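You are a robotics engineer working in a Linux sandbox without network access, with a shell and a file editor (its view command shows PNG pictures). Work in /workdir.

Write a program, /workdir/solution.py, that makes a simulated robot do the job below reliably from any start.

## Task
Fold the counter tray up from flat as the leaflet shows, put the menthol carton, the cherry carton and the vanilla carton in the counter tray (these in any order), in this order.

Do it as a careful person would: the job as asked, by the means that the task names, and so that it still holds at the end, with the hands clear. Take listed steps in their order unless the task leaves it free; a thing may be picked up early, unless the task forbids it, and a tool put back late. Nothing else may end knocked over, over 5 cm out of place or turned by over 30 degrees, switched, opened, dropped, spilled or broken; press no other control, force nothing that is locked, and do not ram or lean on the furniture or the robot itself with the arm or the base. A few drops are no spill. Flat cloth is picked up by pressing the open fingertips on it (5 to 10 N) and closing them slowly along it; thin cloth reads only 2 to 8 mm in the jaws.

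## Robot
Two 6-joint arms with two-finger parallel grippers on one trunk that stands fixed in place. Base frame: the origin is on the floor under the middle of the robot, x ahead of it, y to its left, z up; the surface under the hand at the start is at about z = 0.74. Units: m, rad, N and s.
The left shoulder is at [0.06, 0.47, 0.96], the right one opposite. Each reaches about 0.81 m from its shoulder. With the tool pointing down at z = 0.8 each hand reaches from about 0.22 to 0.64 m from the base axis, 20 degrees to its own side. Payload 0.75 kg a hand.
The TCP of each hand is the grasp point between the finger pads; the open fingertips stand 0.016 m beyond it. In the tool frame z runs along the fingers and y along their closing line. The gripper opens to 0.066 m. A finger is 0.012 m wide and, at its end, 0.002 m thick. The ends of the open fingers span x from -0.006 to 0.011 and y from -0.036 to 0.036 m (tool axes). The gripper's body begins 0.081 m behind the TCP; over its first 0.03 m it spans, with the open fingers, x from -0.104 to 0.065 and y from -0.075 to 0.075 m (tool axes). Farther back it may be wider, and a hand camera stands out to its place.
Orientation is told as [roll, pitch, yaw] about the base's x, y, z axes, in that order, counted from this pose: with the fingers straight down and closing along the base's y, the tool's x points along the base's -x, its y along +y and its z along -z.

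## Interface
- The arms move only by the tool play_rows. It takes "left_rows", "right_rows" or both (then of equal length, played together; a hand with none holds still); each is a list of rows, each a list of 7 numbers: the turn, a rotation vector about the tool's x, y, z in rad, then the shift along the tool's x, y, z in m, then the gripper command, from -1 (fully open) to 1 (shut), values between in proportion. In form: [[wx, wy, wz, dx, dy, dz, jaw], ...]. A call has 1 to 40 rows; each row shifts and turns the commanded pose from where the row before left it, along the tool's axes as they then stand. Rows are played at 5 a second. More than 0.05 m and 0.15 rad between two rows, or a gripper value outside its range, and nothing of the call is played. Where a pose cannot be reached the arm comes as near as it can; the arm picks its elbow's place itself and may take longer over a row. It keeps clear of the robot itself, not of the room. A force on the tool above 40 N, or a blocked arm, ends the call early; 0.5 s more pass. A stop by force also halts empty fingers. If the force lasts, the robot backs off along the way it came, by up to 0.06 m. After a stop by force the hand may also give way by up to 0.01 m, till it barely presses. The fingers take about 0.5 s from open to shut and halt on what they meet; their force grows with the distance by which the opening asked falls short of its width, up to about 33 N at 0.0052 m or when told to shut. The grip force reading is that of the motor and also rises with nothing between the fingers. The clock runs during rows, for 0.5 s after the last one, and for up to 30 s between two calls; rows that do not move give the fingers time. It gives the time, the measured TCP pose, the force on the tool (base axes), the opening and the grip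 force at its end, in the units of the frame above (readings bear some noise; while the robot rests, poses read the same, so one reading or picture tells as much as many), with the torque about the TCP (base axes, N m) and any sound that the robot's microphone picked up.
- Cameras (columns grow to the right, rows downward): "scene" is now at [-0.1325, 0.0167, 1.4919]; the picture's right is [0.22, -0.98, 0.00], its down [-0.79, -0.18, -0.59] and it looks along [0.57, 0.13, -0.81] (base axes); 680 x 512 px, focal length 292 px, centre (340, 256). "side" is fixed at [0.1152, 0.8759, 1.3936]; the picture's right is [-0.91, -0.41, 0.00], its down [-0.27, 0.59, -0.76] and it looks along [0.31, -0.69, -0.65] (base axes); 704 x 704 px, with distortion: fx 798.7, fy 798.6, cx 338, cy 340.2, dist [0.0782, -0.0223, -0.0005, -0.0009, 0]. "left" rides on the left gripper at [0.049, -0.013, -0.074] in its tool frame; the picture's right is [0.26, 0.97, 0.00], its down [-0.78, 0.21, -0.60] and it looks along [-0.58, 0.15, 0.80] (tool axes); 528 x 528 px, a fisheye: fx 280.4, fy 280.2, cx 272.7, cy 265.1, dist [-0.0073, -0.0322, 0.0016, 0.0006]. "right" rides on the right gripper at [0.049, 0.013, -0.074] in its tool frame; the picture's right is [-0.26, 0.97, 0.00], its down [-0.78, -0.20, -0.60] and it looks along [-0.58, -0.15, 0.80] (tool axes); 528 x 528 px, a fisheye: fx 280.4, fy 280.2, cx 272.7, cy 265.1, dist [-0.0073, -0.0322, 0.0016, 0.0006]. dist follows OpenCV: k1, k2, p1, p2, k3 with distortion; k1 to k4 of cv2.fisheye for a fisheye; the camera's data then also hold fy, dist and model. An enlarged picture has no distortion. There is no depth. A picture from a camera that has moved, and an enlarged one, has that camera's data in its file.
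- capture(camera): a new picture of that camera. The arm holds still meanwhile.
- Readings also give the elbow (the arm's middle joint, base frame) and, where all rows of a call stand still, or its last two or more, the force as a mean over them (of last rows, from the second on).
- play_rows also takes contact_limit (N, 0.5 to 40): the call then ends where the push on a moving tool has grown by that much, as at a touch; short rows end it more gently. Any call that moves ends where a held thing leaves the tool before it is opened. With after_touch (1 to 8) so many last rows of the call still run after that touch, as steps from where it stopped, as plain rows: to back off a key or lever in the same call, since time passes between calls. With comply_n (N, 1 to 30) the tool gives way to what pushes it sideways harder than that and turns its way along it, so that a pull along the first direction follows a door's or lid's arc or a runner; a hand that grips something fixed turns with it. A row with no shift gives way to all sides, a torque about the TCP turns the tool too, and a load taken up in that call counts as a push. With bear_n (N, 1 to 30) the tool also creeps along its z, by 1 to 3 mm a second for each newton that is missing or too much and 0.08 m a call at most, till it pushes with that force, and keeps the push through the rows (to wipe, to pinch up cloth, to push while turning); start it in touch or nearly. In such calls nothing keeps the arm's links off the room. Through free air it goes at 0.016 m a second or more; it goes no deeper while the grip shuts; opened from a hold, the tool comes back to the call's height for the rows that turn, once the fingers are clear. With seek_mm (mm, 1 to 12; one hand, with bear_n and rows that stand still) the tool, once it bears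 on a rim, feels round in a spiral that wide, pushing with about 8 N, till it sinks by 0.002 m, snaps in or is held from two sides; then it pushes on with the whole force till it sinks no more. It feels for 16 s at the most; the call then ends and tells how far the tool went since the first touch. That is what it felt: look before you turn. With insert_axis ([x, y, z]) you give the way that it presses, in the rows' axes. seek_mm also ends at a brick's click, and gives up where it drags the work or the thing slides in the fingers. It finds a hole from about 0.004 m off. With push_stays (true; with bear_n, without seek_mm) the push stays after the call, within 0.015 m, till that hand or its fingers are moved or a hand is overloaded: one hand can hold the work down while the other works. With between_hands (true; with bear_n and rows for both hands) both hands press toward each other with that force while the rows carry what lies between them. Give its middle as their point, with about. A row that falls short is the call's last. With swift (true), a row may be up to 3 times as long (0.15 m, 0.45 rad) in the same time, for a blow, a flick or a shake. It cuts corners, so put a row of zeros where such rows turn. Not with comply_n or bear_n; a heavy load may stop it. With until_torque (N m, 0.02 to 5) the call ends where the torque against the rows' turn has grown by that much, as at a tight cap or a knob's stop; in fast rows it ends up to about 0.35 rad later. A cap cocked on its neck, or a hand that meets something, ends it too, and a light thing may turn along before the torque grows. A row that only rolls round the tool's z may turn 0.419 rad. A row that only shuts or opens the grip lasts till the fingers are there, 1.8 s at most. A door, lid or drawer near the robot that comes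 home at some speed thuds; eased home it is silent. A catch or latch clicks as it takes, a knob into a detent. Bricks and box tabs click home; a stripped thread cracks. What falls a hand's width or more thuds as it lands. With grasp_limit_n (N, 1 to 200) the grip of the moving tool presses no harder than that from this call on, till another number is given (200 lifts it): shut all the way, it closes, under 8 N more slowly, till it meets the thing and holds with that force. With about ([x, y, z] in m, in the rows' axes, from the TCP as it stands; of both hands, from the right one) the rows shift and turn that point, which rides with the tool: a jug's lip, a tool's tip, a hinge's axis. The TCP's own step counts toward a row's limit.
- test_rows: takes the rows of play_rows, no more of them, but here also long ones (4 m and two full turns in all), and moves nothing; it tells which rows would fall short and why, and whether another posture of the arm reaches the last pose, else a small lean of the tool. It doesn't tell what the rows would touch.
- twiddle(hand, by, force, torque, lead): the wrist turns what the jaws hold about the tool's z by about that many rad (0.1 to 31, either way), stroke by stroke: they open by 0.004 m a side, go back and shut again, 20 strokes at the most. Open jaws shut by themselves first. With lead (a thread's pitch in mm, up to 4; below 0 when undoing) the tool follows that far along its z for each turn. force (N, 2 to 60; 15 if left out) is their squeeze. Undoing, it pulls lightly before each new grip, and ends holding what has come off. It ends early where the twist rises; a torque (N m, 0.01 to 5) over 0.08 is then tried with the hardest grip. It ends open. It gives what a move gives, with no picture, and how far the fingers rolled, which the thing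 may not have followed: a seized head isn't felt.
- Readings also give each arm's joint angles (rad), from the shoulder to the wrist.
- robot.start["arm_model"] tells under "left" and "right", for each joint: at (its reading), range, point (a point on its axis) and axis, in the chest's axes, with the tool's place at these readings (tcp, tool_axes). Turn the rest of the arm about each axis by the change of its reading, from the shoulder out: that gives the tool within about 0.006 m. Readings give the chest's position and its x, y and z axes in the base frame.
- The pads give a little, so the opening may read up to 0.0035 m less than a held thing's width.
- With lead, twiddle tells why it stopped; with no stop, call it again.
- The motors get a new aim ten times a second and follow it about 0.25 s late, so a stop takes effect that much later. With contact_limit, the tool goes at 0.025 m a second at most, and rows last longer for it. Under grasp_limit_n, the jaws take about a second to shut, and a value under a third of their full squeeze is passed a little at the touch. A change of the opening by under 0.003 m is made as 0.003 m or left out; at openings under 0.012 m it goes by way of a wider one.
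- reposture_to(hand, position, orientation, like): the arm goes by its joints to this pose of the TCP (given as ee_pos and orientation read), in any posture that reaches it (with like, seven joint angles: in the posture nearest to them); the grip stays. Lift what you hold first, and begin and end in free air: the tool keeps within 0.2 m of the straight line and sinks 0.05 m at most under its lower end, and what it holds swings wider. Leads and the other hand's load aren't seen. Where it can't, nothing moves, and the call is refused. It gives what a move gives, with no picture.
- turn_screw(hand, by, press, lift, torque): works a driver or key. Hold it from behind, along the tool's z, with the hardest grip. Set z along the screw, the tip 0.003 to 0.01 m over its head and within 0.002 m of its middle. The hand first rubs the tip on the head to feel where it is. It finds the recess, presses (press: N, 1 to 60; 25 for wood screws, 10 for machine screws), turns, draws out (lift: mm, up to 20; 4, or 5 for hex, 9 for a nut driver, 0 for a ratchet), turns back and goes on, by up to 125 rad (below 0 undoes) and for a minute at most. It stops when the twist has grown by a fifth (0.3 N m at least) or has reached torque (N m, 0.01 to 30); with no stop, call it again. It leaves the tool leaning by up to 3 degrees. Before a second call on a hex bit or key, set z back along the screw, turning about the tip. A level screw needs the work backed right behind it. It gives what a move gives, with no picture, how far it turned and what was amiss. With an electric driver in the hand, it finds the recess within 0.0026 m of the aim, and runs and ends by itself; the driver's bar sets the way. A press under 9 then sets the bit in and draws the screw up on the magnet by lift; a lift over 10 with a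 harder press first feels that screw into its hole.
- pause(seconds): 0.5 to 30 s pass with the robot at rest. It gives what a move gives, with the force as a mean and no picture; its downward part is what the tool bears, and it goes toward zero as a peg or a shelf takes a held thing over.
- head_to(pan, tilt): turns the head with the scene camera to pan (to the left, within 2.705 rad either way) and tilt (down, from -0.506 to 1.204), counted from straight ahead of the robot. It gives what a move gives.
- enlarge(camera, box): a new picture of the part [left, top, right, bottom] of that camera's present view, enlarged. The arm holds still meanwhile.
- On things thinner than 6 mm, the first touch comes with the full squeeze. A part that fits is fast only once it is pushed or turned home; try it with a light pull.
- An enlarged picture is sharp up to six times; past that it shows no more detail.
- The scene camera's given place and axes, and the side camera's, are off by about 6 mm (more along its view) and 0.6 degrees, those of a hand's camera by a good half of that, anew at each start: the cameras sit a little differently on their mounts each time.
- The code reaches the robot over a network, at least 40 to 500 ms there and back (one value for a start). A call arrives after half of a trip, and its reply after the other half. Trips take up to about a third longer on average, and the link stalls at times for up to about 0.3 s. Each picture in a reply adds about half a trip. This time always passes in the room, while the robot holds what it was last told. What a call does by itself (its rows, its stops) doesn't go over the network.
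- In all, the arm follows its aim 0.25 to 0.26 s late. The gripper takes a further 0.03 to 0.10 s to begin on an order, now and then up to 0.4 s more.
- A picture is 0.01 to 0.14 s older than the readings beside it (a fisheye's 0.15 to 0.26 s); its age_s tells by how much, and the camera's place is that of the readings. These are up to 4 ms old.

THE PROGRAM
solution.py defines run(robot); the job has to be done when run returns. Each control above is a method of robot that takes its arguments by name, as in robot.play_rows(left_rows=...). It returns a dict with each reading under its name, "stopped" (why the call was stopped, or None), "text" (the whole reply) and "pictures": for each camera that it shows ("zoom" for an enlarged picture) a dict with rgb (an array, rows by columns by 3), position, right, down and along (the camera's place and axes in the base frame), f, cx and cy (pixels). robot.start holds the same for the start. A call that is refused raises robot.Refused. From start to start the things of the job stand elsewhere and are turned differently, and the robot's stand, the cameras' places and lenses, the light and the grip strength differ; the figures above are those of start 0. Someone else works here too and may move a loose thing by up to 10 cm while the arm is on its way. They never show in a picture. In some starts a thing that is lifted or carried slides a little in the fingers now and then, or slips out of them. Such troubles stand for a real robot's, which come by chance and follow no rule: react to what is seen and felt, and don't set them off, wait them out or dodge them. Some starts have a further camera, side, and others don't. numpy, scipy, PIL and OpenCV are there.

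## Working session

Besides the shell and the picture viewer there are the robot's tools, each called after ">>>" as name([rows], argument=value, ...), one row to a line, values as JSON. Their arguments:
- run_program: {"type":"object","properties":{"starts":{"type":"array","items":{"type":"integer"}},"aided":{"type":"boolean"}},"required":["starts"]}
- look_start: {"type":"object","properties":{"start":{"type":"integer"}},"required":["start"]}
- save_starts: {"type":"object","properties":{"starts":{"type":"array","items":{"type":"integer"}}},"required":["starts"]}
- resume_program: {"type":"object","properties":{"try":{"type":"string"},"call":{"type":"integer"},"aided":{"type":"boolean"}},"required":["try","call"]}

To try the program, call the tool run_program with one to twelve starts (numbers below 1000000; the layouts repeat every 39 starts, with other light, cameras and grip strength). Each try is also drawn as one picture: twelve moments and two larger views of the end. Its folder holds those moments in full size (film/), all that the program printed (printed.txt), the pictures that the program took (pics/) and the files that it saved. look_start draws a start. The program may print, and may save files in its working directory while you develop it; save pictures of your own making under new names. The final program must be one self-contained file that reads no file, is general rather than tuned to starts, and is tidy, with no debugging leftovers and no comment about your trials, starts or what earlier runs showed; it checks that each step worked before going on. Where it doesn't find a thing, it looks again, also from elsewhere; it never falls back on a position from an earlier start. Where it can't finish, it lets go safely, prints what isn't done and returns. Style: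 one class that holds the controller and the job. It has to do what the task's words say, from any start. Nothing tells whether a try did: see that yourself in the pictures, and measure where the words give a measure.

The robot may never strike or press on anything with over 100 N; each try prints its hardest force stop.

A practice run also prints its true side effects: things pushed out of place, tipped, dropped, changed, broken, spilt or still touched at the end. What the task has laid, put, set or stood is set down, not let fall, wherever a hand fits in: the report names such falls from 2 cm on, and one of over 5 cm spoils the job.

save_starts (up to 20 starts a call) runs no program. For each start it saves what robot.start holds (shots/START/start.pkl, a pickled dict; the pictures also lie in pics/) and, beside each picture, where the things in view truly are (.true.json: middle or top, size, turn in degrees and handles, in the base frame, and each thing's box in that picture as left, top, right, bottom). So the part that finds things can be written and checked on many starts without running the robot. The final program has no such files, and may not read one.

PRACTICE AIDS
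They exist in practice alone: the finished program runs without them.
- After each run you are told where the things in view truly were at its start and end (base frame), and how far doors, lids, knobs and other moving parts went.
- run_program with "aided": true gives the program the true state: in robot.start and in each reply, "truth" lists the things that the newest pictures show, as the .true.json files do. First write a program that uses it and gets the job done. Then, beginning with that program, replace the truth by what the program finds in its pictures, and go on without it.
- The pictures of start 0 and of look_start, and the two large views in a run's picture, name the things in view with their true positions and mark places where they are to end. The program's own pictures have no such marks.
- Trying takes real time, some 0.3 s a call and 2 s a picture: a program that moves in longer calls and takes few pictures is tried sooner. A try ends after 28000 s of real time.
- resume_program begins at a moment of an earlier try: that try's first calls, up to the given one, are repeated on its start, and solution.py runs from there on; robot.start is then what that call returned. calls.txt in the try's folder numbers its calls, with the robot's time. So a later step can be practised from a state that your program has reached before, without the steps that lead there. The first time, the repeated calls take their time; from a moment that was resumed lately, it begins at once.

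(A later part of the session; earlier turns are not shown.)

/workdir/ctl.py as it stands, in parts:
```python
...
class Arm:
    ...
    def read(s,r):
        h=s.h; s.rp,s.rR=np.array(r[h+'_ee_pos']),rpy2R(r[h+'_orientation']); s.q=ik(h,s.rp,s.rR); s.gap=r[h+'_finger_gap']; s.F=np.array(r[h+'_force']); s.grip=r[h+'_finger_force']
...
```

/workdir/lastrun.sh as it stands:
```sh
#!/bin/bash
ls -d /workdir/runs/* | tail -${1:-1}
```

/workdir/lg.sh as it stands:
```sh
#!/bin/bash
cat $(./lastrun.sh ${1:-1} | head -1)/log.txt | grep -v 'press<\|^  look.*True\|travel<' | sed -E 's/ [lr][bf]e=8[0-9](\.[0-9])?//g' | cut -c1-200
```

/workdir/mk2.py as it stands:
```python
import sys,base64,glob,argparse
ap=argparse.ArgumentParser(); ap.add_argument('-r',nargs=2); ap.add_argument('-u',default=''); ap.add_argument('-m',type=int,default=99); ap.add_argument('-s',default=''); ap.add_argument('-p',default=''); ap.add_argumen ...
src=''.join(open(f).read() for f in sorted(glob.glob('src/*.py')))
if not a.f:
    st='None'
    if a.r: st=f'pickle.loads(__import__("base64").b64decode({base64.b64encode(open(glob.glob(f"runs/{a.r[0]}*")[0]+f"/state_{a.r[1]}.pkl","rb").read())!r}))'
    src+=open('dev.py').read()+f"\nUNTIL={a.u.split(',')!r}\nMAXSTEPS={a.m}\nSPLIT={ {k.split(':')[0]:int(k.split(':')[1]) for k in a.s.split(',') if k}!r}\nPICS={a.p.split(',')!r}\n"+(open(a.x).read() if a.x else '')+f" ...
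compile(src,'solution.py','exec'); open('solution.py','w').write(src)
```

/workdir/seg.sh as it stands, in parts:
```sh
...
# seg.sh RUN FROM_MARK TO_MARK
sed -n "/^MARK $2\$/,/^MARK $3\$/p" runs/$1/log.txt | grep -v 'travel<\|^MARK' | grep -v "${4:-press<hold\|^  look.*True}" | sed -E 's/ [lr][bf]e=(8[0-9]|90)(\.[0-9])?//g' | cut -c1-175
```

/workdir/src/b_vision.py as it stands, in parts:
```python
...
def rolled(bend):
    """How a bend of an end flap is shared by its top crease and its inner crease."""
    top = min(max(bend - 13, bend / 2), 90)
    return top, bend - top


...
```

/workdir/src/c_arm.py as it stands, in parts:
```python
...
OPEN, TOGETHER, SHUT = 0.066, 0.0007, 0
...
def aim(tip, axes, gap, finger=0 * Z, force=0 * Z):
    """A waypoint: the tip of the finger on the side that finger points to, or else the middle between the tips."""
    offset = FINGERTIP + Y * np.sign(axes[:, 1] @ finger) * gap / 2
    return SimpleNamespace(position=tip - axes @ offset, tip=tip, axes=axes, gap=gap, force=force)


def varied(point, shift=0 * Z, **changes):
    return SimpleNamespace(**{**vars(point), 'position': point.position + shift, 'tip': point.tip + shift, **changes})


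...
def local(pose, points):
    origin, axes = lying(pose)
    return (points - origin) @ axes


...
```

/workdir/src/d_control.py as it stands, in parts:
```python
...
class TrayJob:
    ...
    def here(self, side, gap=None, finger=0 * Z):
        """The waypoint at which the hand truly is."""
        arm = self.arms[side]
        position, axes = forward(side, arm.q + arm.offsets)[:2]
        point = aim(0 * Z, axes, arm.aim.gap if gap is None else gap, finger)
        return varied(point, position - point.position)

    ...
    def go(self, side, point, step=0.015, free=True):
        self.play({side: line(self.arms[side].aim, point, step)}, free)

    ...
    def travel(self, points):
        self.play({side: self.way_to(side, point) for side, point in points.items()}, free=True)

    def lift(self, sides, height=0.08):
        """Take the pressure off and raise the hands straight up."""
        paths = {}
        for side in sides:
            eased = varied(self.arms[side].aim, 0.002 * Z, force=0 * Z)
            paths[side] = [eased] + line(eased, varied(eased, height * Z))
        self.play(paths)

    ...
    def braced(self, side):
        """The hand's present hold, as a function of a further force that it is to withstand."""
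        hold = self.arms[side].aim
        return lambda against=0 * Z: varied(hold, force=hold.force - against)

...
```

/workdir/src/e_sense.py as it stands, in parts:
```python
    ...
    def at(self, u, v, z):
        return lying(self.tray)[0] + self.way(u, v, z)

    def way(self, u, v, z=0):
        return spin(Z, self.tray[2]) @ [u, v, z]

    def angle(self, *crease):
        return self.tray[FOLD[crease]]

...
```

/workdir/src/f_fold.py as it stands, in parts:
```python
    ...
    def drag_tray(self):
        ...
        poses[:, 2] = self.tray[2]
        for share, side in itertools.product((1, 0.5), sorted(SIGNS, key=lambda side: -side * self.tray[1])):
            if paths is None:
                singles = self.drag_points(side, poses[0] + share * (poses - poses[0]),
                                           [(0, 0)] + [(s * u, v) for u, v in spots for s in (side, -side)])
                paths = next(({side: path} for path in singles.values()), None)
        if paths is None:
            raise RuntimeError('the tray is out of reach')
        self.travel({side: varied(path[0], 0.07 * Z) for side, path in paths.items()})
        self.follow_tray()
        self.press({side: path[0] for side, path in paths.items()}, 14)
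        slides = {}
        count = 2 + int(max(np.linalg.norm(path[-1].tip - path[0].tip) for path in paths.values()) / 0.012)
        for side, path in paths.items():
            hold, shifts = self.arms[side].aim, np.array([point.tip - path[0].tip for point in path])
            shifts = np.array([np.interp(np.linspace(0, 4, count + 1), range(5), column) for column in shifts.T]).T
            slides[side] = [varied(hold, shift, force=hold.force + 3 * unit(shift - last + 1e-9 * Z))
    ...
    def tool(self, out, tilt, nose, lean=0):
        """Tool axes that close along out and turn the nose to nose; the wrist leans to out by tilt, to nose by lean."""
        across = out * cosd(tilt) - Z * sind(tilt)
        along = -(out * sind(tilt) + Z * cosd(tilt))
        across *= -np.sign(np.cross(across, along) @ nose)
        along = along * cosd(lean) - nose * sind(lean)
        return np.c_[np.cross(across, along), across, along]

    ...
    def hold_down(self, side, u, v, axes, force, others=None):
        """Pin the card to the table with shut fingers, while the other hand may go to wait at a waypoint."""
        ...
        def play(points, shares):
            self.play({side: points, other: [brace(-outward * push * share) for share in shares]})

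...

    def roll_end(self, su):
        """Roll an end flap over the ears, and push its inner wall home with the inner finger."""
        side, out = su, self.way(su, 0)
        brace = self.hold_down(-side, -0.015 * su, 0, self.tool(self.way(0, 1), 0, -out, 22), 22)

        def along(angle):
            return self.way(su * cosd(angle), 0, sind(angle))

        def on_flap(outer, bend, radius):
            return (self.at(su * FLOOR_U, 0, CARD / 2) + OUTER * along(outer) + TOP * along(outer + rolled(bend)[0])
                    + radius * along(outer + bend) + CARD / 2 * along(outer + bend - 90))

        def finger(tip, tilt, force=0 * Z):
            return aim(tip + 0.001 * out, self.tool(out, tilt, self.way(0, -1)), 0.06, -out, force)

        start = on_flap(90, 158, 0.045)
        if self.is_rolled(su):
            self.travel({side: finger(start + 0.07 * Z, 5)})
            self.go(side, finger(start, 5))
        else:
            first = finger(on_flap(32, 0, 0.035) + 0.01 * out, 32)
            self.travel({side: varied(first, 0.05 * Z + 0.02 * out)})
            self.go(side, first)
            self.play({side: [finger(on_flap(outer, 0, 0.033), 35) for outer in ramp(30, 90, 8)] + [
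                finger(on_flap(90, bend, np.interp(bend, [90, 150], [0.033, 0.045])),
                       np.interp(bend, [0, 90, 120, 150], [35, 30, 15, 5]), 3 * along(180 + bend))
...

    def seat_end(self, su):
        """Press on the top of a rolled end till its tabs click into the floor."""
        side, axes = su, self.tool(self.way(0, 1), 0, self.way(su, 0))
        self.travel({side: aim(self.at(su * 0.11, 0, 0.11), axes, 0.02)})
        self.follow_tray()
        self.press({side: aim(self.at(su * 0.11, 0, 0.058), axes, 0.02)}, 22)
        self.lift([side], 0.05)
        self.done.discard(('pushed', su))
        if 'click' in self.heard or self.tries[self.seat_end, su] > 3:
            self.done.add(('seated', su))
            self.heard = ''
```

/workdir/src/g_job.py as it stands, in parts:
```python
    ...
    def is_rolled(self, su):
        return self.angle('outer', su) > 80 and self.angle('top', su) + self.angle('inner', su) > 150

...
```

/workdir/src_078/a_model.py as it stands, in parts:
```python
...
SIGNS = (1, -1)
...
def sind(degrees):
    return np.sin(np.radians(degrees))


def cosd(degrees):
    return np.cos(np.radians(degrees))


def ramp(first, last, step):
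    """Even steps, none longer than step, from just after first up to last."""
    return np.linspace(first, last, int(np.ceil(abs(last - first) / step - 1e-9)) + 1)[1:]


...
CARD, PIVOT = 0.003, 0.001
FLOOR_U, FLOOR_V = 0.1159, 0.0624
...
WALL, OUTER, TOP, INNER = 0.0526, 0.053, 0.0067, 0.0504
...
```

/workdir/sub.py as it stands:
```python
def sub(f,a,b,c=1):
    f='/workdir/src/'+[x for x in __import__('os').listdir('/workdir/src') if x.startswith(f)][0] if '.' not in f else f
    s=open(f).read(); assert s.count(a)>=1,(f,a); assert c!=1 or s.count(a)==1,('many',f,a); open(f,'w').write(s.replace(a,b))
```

```bash
cd /workdir; python3 - <<'EOF'
s=open('src/f_fold.py').read()
a=s.index('    def roll_end(self, su):'); b=s.index('    def seat_end(self, su):')
new='''    def on_flap(self, su, outer, bend, radius):
        """A point on the outside of an end flap's inner wall, and the direction that folds it further."""
        def along(angle):
            return self.way(su * cosd(angle), 0, sind(angle))

        crease = self.at(su * FLOOR_U, 0, CARD / 2) + OUTER * along(outer) + TOP * along(outer + rolled(bend)[0])
        return crease + radius * along(outer + bend) - CARD / 2 * along(outer + bend + 90), along(outer + bend + 90)

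    def flap_finger(self, su, tip, tilt, force=0 * Z):
        out = self.way(su, 0)
        return aim(tip + 0.001 * out, self.tool(out, tilt, self.way(0, -1)), 0.06, -out, force)

    def roll_end(self, su):
        """Pin the floor, roll an end flap over the ears from wherever it stands, and push its inner wall home."""
        side, out = su, self.way(su, 0)
        outer, bend = self.angle('outer', su), max(self.angle('top', su) + self.angle('inner', su) - 8, 0)

        def rolling(outer, bend):
            tip, inward = self.on_flap(su, outer, bend, np.interp(bend, [90, 150], [0.033, 0.045]))
            return self.flap_finger(su, tip, np.interp(bend, [0, 90, 120, 150], [35, 30, 15, 5]), 3 * inward * (outer == 90))

        def cradling(outer, tilt, gap=OPEN):
            axes = self.tool(out, tilt, self.way(0, -1))
            ridge = self.at(su * (FLOOR_U + 0.002 + OUTER * cosd(outer)), 0, CARD / 2 + OUTER * sind(outer))
            return aim(ridge + 0.01 * axes[:, 2], axes, gap, out)

        if self.is_rolled(su):
            path, bend = [varied(rolling(90, 158), force=0 * Z)], 158
        elif bend > 65:
            # A flap that has sprung back is hooked: the outer finger raises it till the inner one can bear on it.
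            path = [cradling(a, np.interp(a, [50, 90], [-10, -30])) for a in ramp(outer - 16, 90, 7)]
            path += [cradling(90, -35, gap) for gap in (OPEN, 0.055, 0.045, 0.045)]
            path, bend = path + [cradling(90, tilt, 0.045) for tilt in ramp(-35, 15, 7)], 120
        else:
            path = [varied(rolling(outer - 4, bend), 0.01 * out)] + [rolling(a, bend) for a in ramp(outer - 6, 90, 8)]
        self.hold_down(-side, -0.015 * su, 0, self.tool(self.way(0, 1), 0, -out, 22), 21)
        self.travel({side: varied(path[0], 0.07 * Z + 0.02 * out * (bend < 65))})
        self.go(side, path[0])
        self.play({side: path + [rolling(90, b) for b in (*ramp(bend, max(bend, 120), 10), *ramp(max(bend, 120), 158, 6.5))]})
        self.push_home(su)
        self.lift(SIGNS)
        self.done.add(('pushed', su))

    def push_home(self, su):
        """Push an inner wall upright. The finger's friction lifts the tabs over the floor, then draws them down."""
        side, out, brace = su, self.way(su, 0), self.braced(-su)
        start = self.on_flap(su, 90, 158, 0.045)[0]
        for most, upward in ((16, 0.5), (19, 0.3), (22, 0.2), (22, 0.4)):
            steps = np.repeat(np.arange(1, 7), 3)
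            pushes = np.minimum(most * (0.19 + 0.22 * steps), most)
            self.play({side: [self.flap_finger(su, start + 0.0022 * k * (out + upward * Z), np.interp(k, [1, 6], [5, 2]),
                                               push * (out + upward * Z)) for k, push in zip(steps, pushes)],
                       -side: [brace(0.65 * push * out) for push in pushes]})
            home = self.here(side, finger=-out)
            if su * local(self.tray, home.tip)[0] > 0.1045:
                break
            self.play({side: [self.flap_finger(su, start + k * (home.tip - start), 5) for k in (0.7, 0.4, 0.1, 0, 0)],
                       -side: [brace()]})
        else:
            raise RuntimeError('the inner wall does not go home')
        self.arms[side].goal = self.arms[side].q
        pushes = (14, 12, 10, 10, 8, 6, 4, 2, 0)
        self.play({side: [varied(home, -Z * min(0.0008 * k, 0.004), force=push * (out - Z * min(0.25 * k, 0.5)))
                          for k, push in enumerate(pushes)]
                   + [varied(home, -back * out - 0.004 * Z) for back in (0.002, 0.005, 0.01)],
                   -side: [brace(0.65 * push * out) for push in pushes]})

'''
s=s[:a]+new+s[b:]
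# the path must be made after the holder's look
s=s.replace('''        self.hold_down(-side, -0.015 * su, 0, self.tool(self.way(0, 1), 0, -out, 22), 21)
        self.travel({side: varied(path[0], 0.07''','''        self.travel({side: varied(path[0], 0.07''').replace('''        if self.is_rolled(su):
            path, bend''','''        self.hold_down(-side, -0.015 * su, 0, self.tool(self.way(0, 1), 0, -out, 22), 21)
        if outer > 80 and bend > 142:
            path, bend''')
open('src/f_fold.py','w').write(s)
EOF
python3 mk2.py -r 080_start19 416 -s roll_end:5 -m 2
```

```text
(no output)
```

>>> resume_program(try="080_start19", call=416, aided=true)

```text
start 19: the program ran to its end; ended at 1012 s after 39 calls; force stops 0; side effects: none; picture: runs/082_start19/film.png
truly, at the start (base frame, m): counter tray middle [0.452, -0.035, 0.741], turned 62.0 degrees; menthol carton middle [0.651, 0.206, 0.762], turned 151.0 degrees; counter tray inside top [0.448, -0.033, 0.743], turned 62.0 degrees; cherry carton middle [0.616, -0.38, 0.762], turned 114.0 degrees; vanilla carton middle [0.37, -0.341, 0.762], turned 62.0 degrees; counter tray back wall middle [0.374, 0.006, 0.741], turned to 0.0 degrees (shut 90.0, open 0.0); counter tray right back ear middle [0.44, 0.129, 0.741], turned to 0.0 degrees (shut 90.0, open 0.0); counter tray left inner wall middle [0.358, -0.214, 0.741], turned to 0.0 degrees (shut 90.0, open 0.0); counter tray right outer wall middle [0.518, 0.091, 0.741], turned to 0.0 degrees (shut 90.0, open 0.0); counter tray left wall top middle [0.371, -0.188, 0.741], turned to 0.0 degrees (shut 90.0, open 0.0); counter tray left back ear middle [0.31, -0.118, 0.741], turned to 0.0 degrees (shut 90.0, open 0.0);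 counter tray left front ear middle [0.464, -0.199, 0.741], turned to 0.0 degrees (shut 90.0, open 0.0); counter tray right wall top middle [0.532, 0.117, 0.741], turned to 0.0 degrees (shut 90.0, open 0.0); counter tray left outer wall middle [0.385, -0.161, 0.741], turned to 0.0 degrees (shut 90.0, open 0.0); counter tray right inner wall middle [0.546, 0.143, 0.741], turned to 0.0 degrees (shut 90.0, open 0.0); counter tray front wall middle [0.53, -0.076, 0.741], turned to 0.0 degrees (shut 90.0, open 0.0)
truly, at the end (base frame, m): counter tray middle [0.391, 0.003, 0.741], turned 88.0 degrees; menthol carton middle [0.651, 0.206, 0.762], turned 151.0 degrees; counter tray inside top [0.387, 0.003, 0.743], turned 88.0 degrees; cherry carton middle [0.616, -0.38, 0.762], turned 114.0 degrees; vanilla carton middle [0.37, -0.341, 0.762], turned 62.0 degrees; counter tray left inner wall middle [0.383, -0.199, 0.742], turned to -0.0 degrees (shut 90.0, open 0.0); counter tray right wall top middle [0.396, 0.151, 0.786], turned to 55.5 degrees (shut 90.0, open 0.0); counter tray left wall top middle [0.385, -0.17, 0.742], turned to 0.2 degrees (shut 90.0, open 0.0); counter tray right inner wall middle [0.396, 0.13, 0.805], turned to 37.0 degrees (shut 90.0, open 0.0); counter tray right outer wall middle [0.396, 0.135, 0.762], turned to 50.3 degrees (shut 90.0, open 0.0); counter tray left outer wall middle [0.386, -0.14, 0.742], turned to 0.1 degrees (shut 90.0, open 0.0); counter tray right back ear middle [0.359, 0.119, 0.768], turned to 84.3 degrees (shut 90.0, open 0.0); counter tray left back ear middle [0.351, -0.111, 0.768], turned to 85.1 degrees (shut 90.0, open 0.0); counter tray left front ear middle [0.422, -0.112, 0.768], turned to 87.2 degrees (shut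 90.0, open 0.0); counter tray right front ear middle [0.431, 0.115, 0.768], turned to 86.5 degrees (shut 90.0, open 0.0)
truly, parts that move: counter tray back wall turns from 90 (shut) to 0 (open) degrees: 0 at the start, 0 to 153.7 on the way, 86.3 at the end; counter tray right back ear turns from 90 (shut) to 0 (open) degrees: 0 at the start, -54.1 to 161 on the way, 84.3 at the end; counter tray left inner wall turns from 90 (shut) to 0 (open) degrees: 0 at the start, 0 to 0 on the way, -0 at the end; counter tray right outer wall turns from 90 (shut) to 0 (open) degrees: 0 at the start, -0.8 to 90.4 on the way, 50.3 at the end; counter tray left wall top turns from 90 (shut) to 0 (open) degrees: 0 at the start, 0 to 0.4 on the way, 0.2 at the end; counter tray left back ear turns from 90 (shut) to 0 (open) degrees: 0 at the start, -54.1 to 163.3 on the way, 85.1 at the end; counter tray left front ear turns from 90 (shut) to 0 (open) degrees: 0 at the start, -43.2 to 168.3 on the way, 87.2 at the end; counter tray right wall top turns from 90 (shut) to 0 (open) degrees: 0 at the start, -0.3 to 99.2 on the way, 55.5 at the end
```

```bash
cd /workdir; ./lg.sh | grep -v '^MARK' | sed -E 's/roll_end<attempt//; s/ [lr][bf]e=(8[0-9]|90)//g; s/ r@.* F/ F/' | cut -c1-150 | head -24
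```

```text
 LOOK 421 True (395.9,0.0,87.4) bw=86.7 fw=88.9 row=49.9 rwt=79.9 riw=11.1 lwt=3.3 | true (390,1,88,t0) bw=87 fw=88 riw=37 row=50 rwt=56
STEP 421 t=939 real=6 ('roll_end', 1)
  430 go<roll_end l@[160,0,26] e[0.4 0.2 0.1] F[2,-2,2] g66 
  431  l@[143,0,40] e[ 0.1  2.2 -0.2] F[-9,12,2] g66 (390,2,88,t0) bw=87 fw=88 riw=37 row=59 rwt=56
  431  l@[143,0,40] e[ 0.1  2.2 -0.2] F[-9,12,2] g66 (390,2,88,t0) bw=87 fw=88 riw=37 row=59 rwt=56
roll_end: the left hand cannot reach that far
  432 lift<recover l@[143,0,122] e[-0.5 -1.5  0.4] F[-1,1,-4] g66 (390,2,88,t0) bw=87 fw=88 riw=37 row=50 rwt=56
  433 lift<recover F[-1,-1,-6] g0 (390,2,88,t0) bw=87 fw=88 riw=37 row=50 rwt=56
 LOOK 438 True (396.7,0.8,87.4) bw=86.3 fw=88.9 row=49.9 rwt=79.2 riw=11.5 lwt=3.3 | true (390,2,88,t0) bw=87 fw=88 riw=37 row=50 rwt=56
STEP 438 t=975 real=22 ('roll_end', 1)
  447 go<roll_end l@[160,0,26] e[ 1.1 -1.   0.7] F[2,-2,3] g66 
  448  l@[143,0,40] e[ 0.7  1.8 -1.7] F[-8,10,2] g66 (391,3,88,t0) bw=86 fw=88 riw=37 row=60 rwt=56
  448  l@[143,0,40] e[ 0.7  1.8 -1.7] F[-8,10,2] g66 (391,3,88,t0) bw=86 fw=88 riw=37 row=60 rwt=56
roll_end: the left hand cannot reach that far
  449 lift<recover l@[143,0,122] e[-0.4 -0.4 -0.5] F[-2,2,-5] g66 (391,3,88,t0) bw=86 fw=88 riw=37 row=50 rwt=56
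  450 lift<recover F[-1,-1,-5] g0 (391,3,88,t0) bw=86 fw=88 riw=37 row=50 rwt=56
 LOOK 455 True (397.2,1.3,87.4) bw=85.7 fw=88.8 row=49.9 rwt=78.7 riw=12.2 lwt=3.3 | true (391,3,88,t0) bw=86 fw=88 riw=37 row=50 rwt=56
STEP 455 t=1011 real=40 ('set_wall', 1)
```

```bash
cd /workdir; cat > ed6.py <<'EOF'
from sub import sub
sub('f_', "            axes = self.tool(out, tilt, self.way(0, -1))\n            ridge", "            axes = self.tool(out, tilt, self.way(0, -1), min(0.75 * tilt, 0))\n            ridge")
EOF
python3 ed6.py; python3 mk2.py -r 080_start19 416 -s roll_end:5 -m 2
```

```text
(no output)
```

>>> resume_program(try="080_start19", call=416, aided=true)

```text
start 19: the program ran to its end; ended at 1014 s after 39 calls; force stops 0; side effects: none; picture: runs/083_start19/film.png
truly, at the start (base frame, m): counter tray middle [0.452, -0.035, 0.741], turned 62.0 degrees; menthol carton middle [0.651, 0.206, 0.762], turned 151.0 degrees; counter tray inside top [0.448, -0.033, 0.743], turned 62.0 degrees; cherry carton middle [0.616, -0.38, 0.762], turned 114.0 degrees; vanilla carton middle [0.37, -0.341, 0.762], turned 62.0 degrees; counter tray back wall middle [0.374, 0.006, 0.741], turned to 0.0 degrees (shut 90.0, open 0.0); counter tray right back ear middle [0.44, 0.129, 0.741], turned to 0.0 degrees (shut 90.0, open 0.0); counter tray left inner wall middle [0.358, -0.214, 0.741], turned to 0.0 degrees (shut 90.0, open 0.0); counter tray right outer wall middle [0.518, 0.091, 0.741], turned to 0.0 degrees (shut 90.0, open 0.0); counter tray left wall top middle [0.371, -0.188, 0.741], turned to 0.0 degrees (shut 90.0, open 0.0); counter tray left back ear middle [0.31, -0.118, 0.741], turned to 0.0 degrees (shut 90.0, open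 0.0); counter tray left front ear middle [0.464, -0.199, 0.741], turned to 0.0 degrees (shut 90.0, open 0.0); counter tray right wall top middle [0.532, 0.117, 0.741], turned to 0.0 degrees (shut 90.0, open 0.0); counter tray left outer wall middle [0.385, -0.161, 0.741], turned to 0.0 degrees (shut 90.0, open 0.0); counter tray right inner wall middle [0.546, 0.143, 0.741], turned to 0.0 degrees (shut 90.0, open 0.0); counter tray front wall middle [0.53, -0.076, 0.741], turned to 0.0 degrees (shut 90.0, open 0.0)
truly, at the end (base frame, m): counter tray middle [0.391, 0.0, 0.741], turned 88.0 degrees; menthol carton middle [0.651, 0.206, 0.762], turned 151.0 degrees; counter tray inside top [0.387, 0.0, 0.743], turned 88.0 degrees; cherry carton middle [0.616, -0.38, 0.762], turned 114.0 degrees; vanilla carton middle [0.37, -0.341, 0.762], turned 62.0 degrees; counter tray left inner wall middle [0.383, -0.202, 0.742], turned to -0.0 degrees (shut 90.0, open 0.0); counter tray right inner wall middle [0.397, 0.148, 0.805], turned to 29.1 degrees (shut 90.0, open 0.0); counter tray right wall top middle [0.397, 0.157, 0.778], turned to 44.0 degrees (shut 90.0, open 0.0); counter tray left wall top middle [0.384, -0.173, 0.742], turned to 0.2 degrees (shut 90.0, open 0.0); counter tray right outer wall middle [0.396, 0.136, 0.758], turned to 38.3 degrees (shut 90.0, open 0.0); counter tray left outer wall middle [0.386, -0.143, 0.742], turned to 0.4 degrees (shut 90.0, open 0.0); counter tray right back ear middle [0.36, 0.116, 0.768], turned to 84.2 degrees (shut 90.0, open 0.0); counter tray left back ear middle [0.351, -0.114, 0.768], turned to 85.1 degrees (shut 90.0, open 0.0); counter tray right front ear middle [0.439, 0.121, 0.772], turned to 67.8 degrees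 (shut 90.0, open 0.0); counter tray left front ear middle [0.429, -0.116, 0.773], turned to 87.1 degrees (shut 90.0, open 0.0)
truly, parts that move: counter tray back wall turns from 90 (shut) to 0 (open) degrees: 0 at the start, 0 to 87.8 on the way, 87.8 at the end; counter tray right back ear turns from 90 (shut) to 0 (open) degrees: 0 at the start, 0 to 89.2 on the way, 84.2 at the end; counter tray left inner wall turns from 90 (shut) to 0 (open) degrees: 0 at the start, 0 to 0 on the way, -0 at the end; counter tray right outer wall turns from 90 (shut) to 0 (open) degrees: 0 at the start, 0 to 87.3 on the way, 38.3 at the end; counter tray left wall top turns from 90 (shut) to 0 (open) degrees: 0 at the start, 0 to 0.3 on the way, 0.2 at the end; counter tray left back ear turns from 90 (shut) to 0 (open) degrees: 0 at the start, 0 to 85.1 on the way, 85.1 at the end; counter tray left front ear turns from 90 (shut) to 0 (open) degrees: 0 at the start, 0 to 87.2 on the way, 87.1 at the end; counter tray right wall top turns from 90 (shut) to 0 (open) degrees: 0 at the start, 0 to 55.6 on the way, 44 at the end
```

```bash
cd /workdir; ./lg.sh | grep -v '^MARK' | sed -E 's/roll_end<attempt//; s/ [lr][bf]e=(8[0-9]|90)//g; s/ r@.* F/ F/' | cut -c1-150 | head -22
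```

```text
 LOOK 421 True (395.9,0.0,87.4) bw=86.7 fw=88.9 row=49.9 rwt=79.9 riw=11.1 lwt=3.3 | true (390,1,88,t0) bw=87 fw=88 riw=37 row=50 rwt=56
STEP 421 t=939 real=5 ('roll_end', 1)
  430 go<roll_end l@[160,-1,26] e[-0.4  0.1  0. ] F[2,-2,3] g66 
  431  l@[143,-2,40] e[-0.1  2.5 -0.7] F[-7,11,3] g66 (391,2,88,t0) bw=87 fw=88 riw=37 row=58 rwt=56
  432  l@[123,-4,47] e[2.5 2.1 6.5] F[-9,20,12] g66 (391,2,88,t0) bw=87 fw=87 riw=37 row=78 rwt=56
  433  l@[122,-3,46] e[-0.   0.9  1.1] F[7,-9,-2] g45 (391,2,88,t0) bw=87 fw=87 riw=34 row=85 rwt=51
  434  l@[116,0,45] e[0.1 0.3 1.2] F[6,-6,-2] g46 (391,2,88,t0) bw=87 fw=87 riw=25 row=87 rwt=27
  435  l@[84,0,19] e[-0.1  3.6 -1.9] F[-8,7,2] g60 (391,2,88,t0) bw=87 fw=87 riw=29 row=50 rwt=44
  436  l@[92,0,13] e[2.2 1.6 0.8] F[6,-5,-3] g60 (391,2,88,t0) bw=87 fw=87 riw=29 row=50 rwt=44
  437 push_home<roll_end l@[105,0,20] e[13.6 17.8  4.3] F[-1,-2,-4] g60 F[2,11,22] g0 (390,1,88,t0) bw=87 fw=80 rfe=70 riw=29 row=32 rwt=44
  438 push_home<roll_end l@[114,-14,20] e[ 0.6  1.2 -0.5] F[-8,6,2] g60 F[3,3,22] g0 (390,1,88,t0) bw=87 fw=75 rfe=68 riw=29 row=38 rwt=44
  439 lift<roll_end l@[114,-14,102] e[-1.2 -0.4  1.6] F[0,1,-4] g60 F[0,-1,-5] g0 (390,1,88,t0) bw=87 fw=75 rfe=68 riw=29 row=38 rwt=44
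 LOOK 444 True (396.8,-0.8,87.4) bw=85.8 fw=76.3 row=35.1 rwt=66.0 riw=9.2 lwt=3.3 | true (390,1,88,t0) bw=87 fw=75 rfe=68 riw=29 row=38 rwt=44
STEP 444 t=989 real=30 ('set_wall', 1)
  447 go<grip_wall F[-5,-6,3] g45 
  448 grip_wall<set_wall F[-5,-6,2] g2 (394,2,88,t0) bw=86 fw=75 rfe=68 riw=29 row=38 rwt=44
  449 release_wall<set_wall F[1,1,-3] g45 (391,0,88,t0) bw=88 fw=75 rfe=68 riw=29 row=38 rwt=44
  450 lift<release_wall F[-1,0,-6] g45 (391,0,88,t0) bw=88 fw=75 rfe=68 riw=29 row=38 rwt=44
 LOOK 455 True (397.3,-1.8,87.4) bw=87.2 fw=76.2 rfe=67.3 row=36.0 rwt=64.4 riw=10.0 lwt=3.3 | true (391,0,88,t0) bw=88 fw=75 rfe=68 riw=29 row=38 rwt
STEP 455 t=1013 real=41 ('set_wall', -1)
```

```bash
cd /workdir; cat > ed7.py <<'EOF'
from sub import sub
sub('f_', '''        def cradling(outer, tilt, gap=OPEN):
            axes = self.tool(out, tilt, self.way(0, -1), min(0.75 * tilt, 0))
            ridge = self.at(su * (FLOOR_U + 0.002 + OUTER * cosd(outer)), 0, CARD / 2 + OUTER * sind(outer))
            return aim(ridge + 0.01 * axes[:, 2], axes, gap, out)
''', '''        def cradling(outer, radius, tilt, gap=OPEN):
            tip = self.at(su * (FLOOR_U + 0.001 + radius * cosd(outer)), 0, radius * sind(outer))
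            return aim(tip, self.tool(out, tilt, self.way(0, -1)), gap, out)
''')
sub('f_', '''            path = [cradling(a, np.interp(a, [50, 90], [-10, -30])) for a in ramp(outer - 16, 90, 7)]
            path += [cradling(90, -35, gap) for gap in (OPEN, 0.055, 0.045, 0.045)]
            path, bend = path + [cradling(90, tilt, 0.045) for tilt in ramp(-35, 15, 7)], 120
''', '''            path = [cradling(a, np.interp(a, [50, 90], [0.04, 0.046]), 38) for a in np.linspace(outer - 6, 90, 8)]
            path += [cradling(90, 0.046, 38, gap) for gap in (OPEN, 0.055, 0.045, 0.045)]
            path += [cradling(90, np.interp(tilt, [3, 38], [0.034, 0.046]), tilt, 0.045) for tilt in ramp(38, 3, 6)]
            bend = 120
''')
sub('f_', "varied(path[0], 0.07 * Z + 0.02 * out * (bend < 65))", "varied(path[0], -0.07 * path[0].axes[:, 2])")
sub('f_', '''            if su * local(self.tray, home.tip)[0] > 0.1045:
                break
''', '''            reached = su * local(self.tray, home.tip)[0]
            if reached > 0.1045:
                break
''')
sub('f_', '''        else:
            raise RuntimeError('the inner wall does not go home')
''', '''        if not 0.1045 < reached < 0.116:
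            self.go(side, self.flap_finger(su, start, 5))
            raise RuntimeError('the inner wall has not gone home')
''')
EOF
python3 ed7.py; python3 mk2.py -r 080_start19 416 -s roll_end:5 -m 2
```

```text
(no output)
```

>>> resume_program(try="080_start19", call=416, aided=true)

```text
start 19: the program ran to its end; ended at 1013 s after 39 calls; force stops 0; side effects: none; picture: runs/084_start19/film.png
truly, at the start (base frame, m): counter tray middle [0.452, -0.035, 0.741], turned 62.0 degrees; menthol carton middle [0.651, 0.206, 0.762], turned 151.0 degrees; counter tray inside top [0.448, -0.033, 0.743], turned 62.0 degrees; cherry carton middle [0.616, -0.38, 0.762], turned 114.0 degrees; vanilla carton middle [0.37, -0.341, 0.762], turned 62.0 degrees; counter tray back wall middle [0.374, 0.006, 0.741], turned to 0.0 degrees (shut 90.0, open 0.0); counter tray right back ear middle [0.44, 0.129, 0.741], turned to 0.0 degrees (shut 90.0, open 0.0); counter tray left inner wall middle [0.358, -0.214, 0.741], turned to 0.0 degrees (shut 90.0, open 0.0); counter tray right outer wall middle [0.518, 0.091, 0.741], turned to 0.0 degrees (shut 90.0, open 0.0); counter tray left wall top middle [0.371, -0.188, 0.741], turned to 0.0 degrees (shut 90.0, open 0.0); counter tray left back ear middle [0.31, -0.118, 0.741], turned to 0.0 degrees (shut 90.0, open 0.0); counter tray left front ear middle [0.464, -0.199, 0.741], turned to 0.0 degrees (shut 90.0, open 0.0); counter tray right wall top middle [0.532, 0.117, 0.741], turned to 0.0 degrees (shut 90.0, open 0.0); counter tray left outer wall middle [0.385, -0.161, 0.741], turned to 0.0 degrees (shut 90.0, open 0.0); counter tray right inner wall middle [0.546, 0.143, 0.741], turned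 to 0.0 degrees (shut 90.0, open 0.0); counter tray front wall middle [0.53, -0.076, 0.741], turned to 0.0 degrees (shut 90.0, open 0.0)
truly, at the end (base frame, m): counter tray middle [0.391, -0.001, 0.741], turned 88.0 degrees; menthol carton middle [0.651, 0.206, 0.762], turned 151.0 degrees; counter tray inside top [0.387, -0.001, 0.743], turned 88.0 degrees; cherry carton middle [0.616, -0.38, 0.762], turned 114.0 degrees; vanilla carton middle [0.37, -0.341, 0.762], turned 62.0 degrees; counter tray left inner wall middle [0.385, -0.203, 0.742], turned to -0.0 degrees (shut 90.0, open 0.0); counter tray right wall top middle [0.396, 0.15, 0.784], turned to 53.1 degrees (shut 90.0, open 0.0); counter tray left wall top middle [0.386, -0.173, 0.742], turned to 0.2 degrees (shut 90.0, open 0.0); counter tray right inner wall middle [0.396, 0.131, 0.805], turned to 35.9 degrees (shut 90.0, open 0.0); counter tray left outer wall middle [0.387, -0.144, 0.742], turned to 0.1 degrees (shut 90.0, open 0.0); counter tray right outer wall middle [0.396, 0.133, 0.761], turned to 46.8 degrees (shut 90.0, open 0.0); counter tray left back ear middle [0.352, -0.115, 0.768], turned to 85.1 degrees (shut 90.0, open 0.0); counter tray left front ear middle [0.427, -0.116, 0.771], turned to 87.1 degrees (shut 90.0, open 0.0); counter tray right back ear middle [0.36, 0.115, 0.768], turned to 85.1 degrees (shut 90.0, open 0.0); counter tray right front ear middle [0.435, 0.116, 0.771], turned to 77.0 degrees (shut 90.0, open 0.0)
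truly, parts that move: counter tray back wall turns from 90 (shut) to 0 (open) degrees: 0 at the start, 0 to 88.4 on the way, 88.4 at the end; counter tray right back ear turns from 90 (shut) to 0 (open) degrees: 0 at the start, 0 to 89.4 on the way, 85.1 at the end; counter tray left inner wall turns from 90 (shut) to 0 (open) degrees: 0 at the start, 0 to 0 on the way, -0 at the end; counter tray right outer wall turns from 90 (shut) to 0 (open) degrees: 0 at the start, 0 to 88.7 on the way, 46.8 at the end; counter tray left wall top turns from 90 (shut) to 0 (open) degrees: 0 at the start, 0 to 0.3 on the way, 0.2 at the end; counter tray left back ear turns from 90 (shut) to 0 (open) degrees: 0 at the start, 0 to 85.1 on the way, 85.1 at the end; counter tray left front ear turns from 90 (shut) to 0 (open) degrees: 0 at the start, 0 to 87.2 on the way, 87.1 at the end; counter tray right wall top turns from 90 (shut) to 0 (open) degrees: 0 at the start, 0 to 60.8 on the way, 53.1 at the end
```

```bash
cd /workdir; ./lg.sh | grep -v '^MARK' | sed -E 's/roll_end<attempt//; s/ [lr][bf]e=(8[0-9]|90)//g; s/ r@.* F/ F/' | cut -c1-150 | head -22
```

```text
 LOOK 421 True (395.9,0.0,87.4) bw=86.7 fw=88.9 row=49.9 rwt=79.9 riw=11.1 lwt=3.3 | true (390,1,88,t0) bw=87 fw=88 riw=37 row=50 rwt=56
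STEP 421 t=939 real=5 ('roll_end', 1)
  430 go<roll_end l@[146,0,28] e[-1.   1.9 -0.8] F[-7,5,4] g66 
  431  l@[131,0,40] e[-0.4  2.1 -1.5] F[-1,2,-5] g66 (390,2,88,t0) bw=87 fw=87 riw=37 row=67 rwt=56
  432  l@[117,0,46] e[-0.6  0.9 -1. ] F[2,-2,3] g55 (390,2,88,t0) bw=86 fw=87 riw=37 row=89 rwt=55
  433  l@[117,0,40] e[-0.2  0.9 -0.3] F[-7,6,3] g45 (390,1,88,t0) bw=86 fw=87 riw=38 row=88 rwt=61
  434  l@[79,0,27] e[-0.   1.9 -4.2] F[1,-2,2] g60 (390,1,88,t0) bw=86 fw=87 riw=37 row=52 rwt=56
  435  l@[92,0,13] e[ 1.3  2.3 -0.2] F[8,-7,-4] g60 (390,1,88,t0) bw=86 fw=87 riw=37 row=51 rwt=56
  436 push_home<roll_end l@[105,0,20] e[13.4 17.8  4.9] F[1,-3,-5] g60 F[4,14,24] g0 (390,1,88,t0) bw=86 fw=80 rfe=71 riw=36 row=33 rwt=53
  437 go<push_home l@[92,0,13] e[-1.9  0.2 -0.8] F[-7,6,3] g60 
roll_end: the inner wall has not gone home
  438 lift<recover l@[92,0,95] e[-1.7 -0.7  0.5] F[-1,2,-6] g60 (390,0,88,t0) bw=86 fw=80 rfe=77 riw=36 row=47 rwt=53
  439 lift<recover F[0,0,-5] g0 (390,0,88,t0) bw=86 fw=80 rfe=77 riw=36 row=47 rwt=53
 LOOK 444 True (396.3,-1.6,87.4) bw=85.9 fw=80.8 rfe=77.2 row=46.1 rwt=76.5 riw=11.2 lwt=3.3 | true (390,0,88,t0) bw=86 fw=80 rfe=77 riw=36 row=47 rwt
STEP 444 t=988 real=29 ('set_wall', 1)
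  447 go<grip_wall F[-4,-5,3] g45 
  448 grip_wall<set_wall F[-2,-2,4] g2 (393,0,88,t0) bw=86 fw=80 rfe=77 riw=36 row=47 rwt=53
  449 release_wall<set_wall F[3,4,-4] g45 (391,-1,88,t0) bw=88 fw=80 rfe=77 riw=36 row=47 rwt=53
  450 lift<release_wall F[0,0,-4] g45 (391,-1,88,t0) bw=88 fw=80 rfe=77 riw=36 row=47 rwt=53
 LOOK 455 True (397.7,-2.5,87.6) bw=87.7 fw=80.9 rfe=75.3 row=45.9 rwt=75.1 riw=13.2 lwt=3.3 | true (391,-1,88,t0) bw=88 fw=80 rfe=77 riw=36 row=47 rw
STEP 455 t=1012 real=38 ('set_wall', -1)
```

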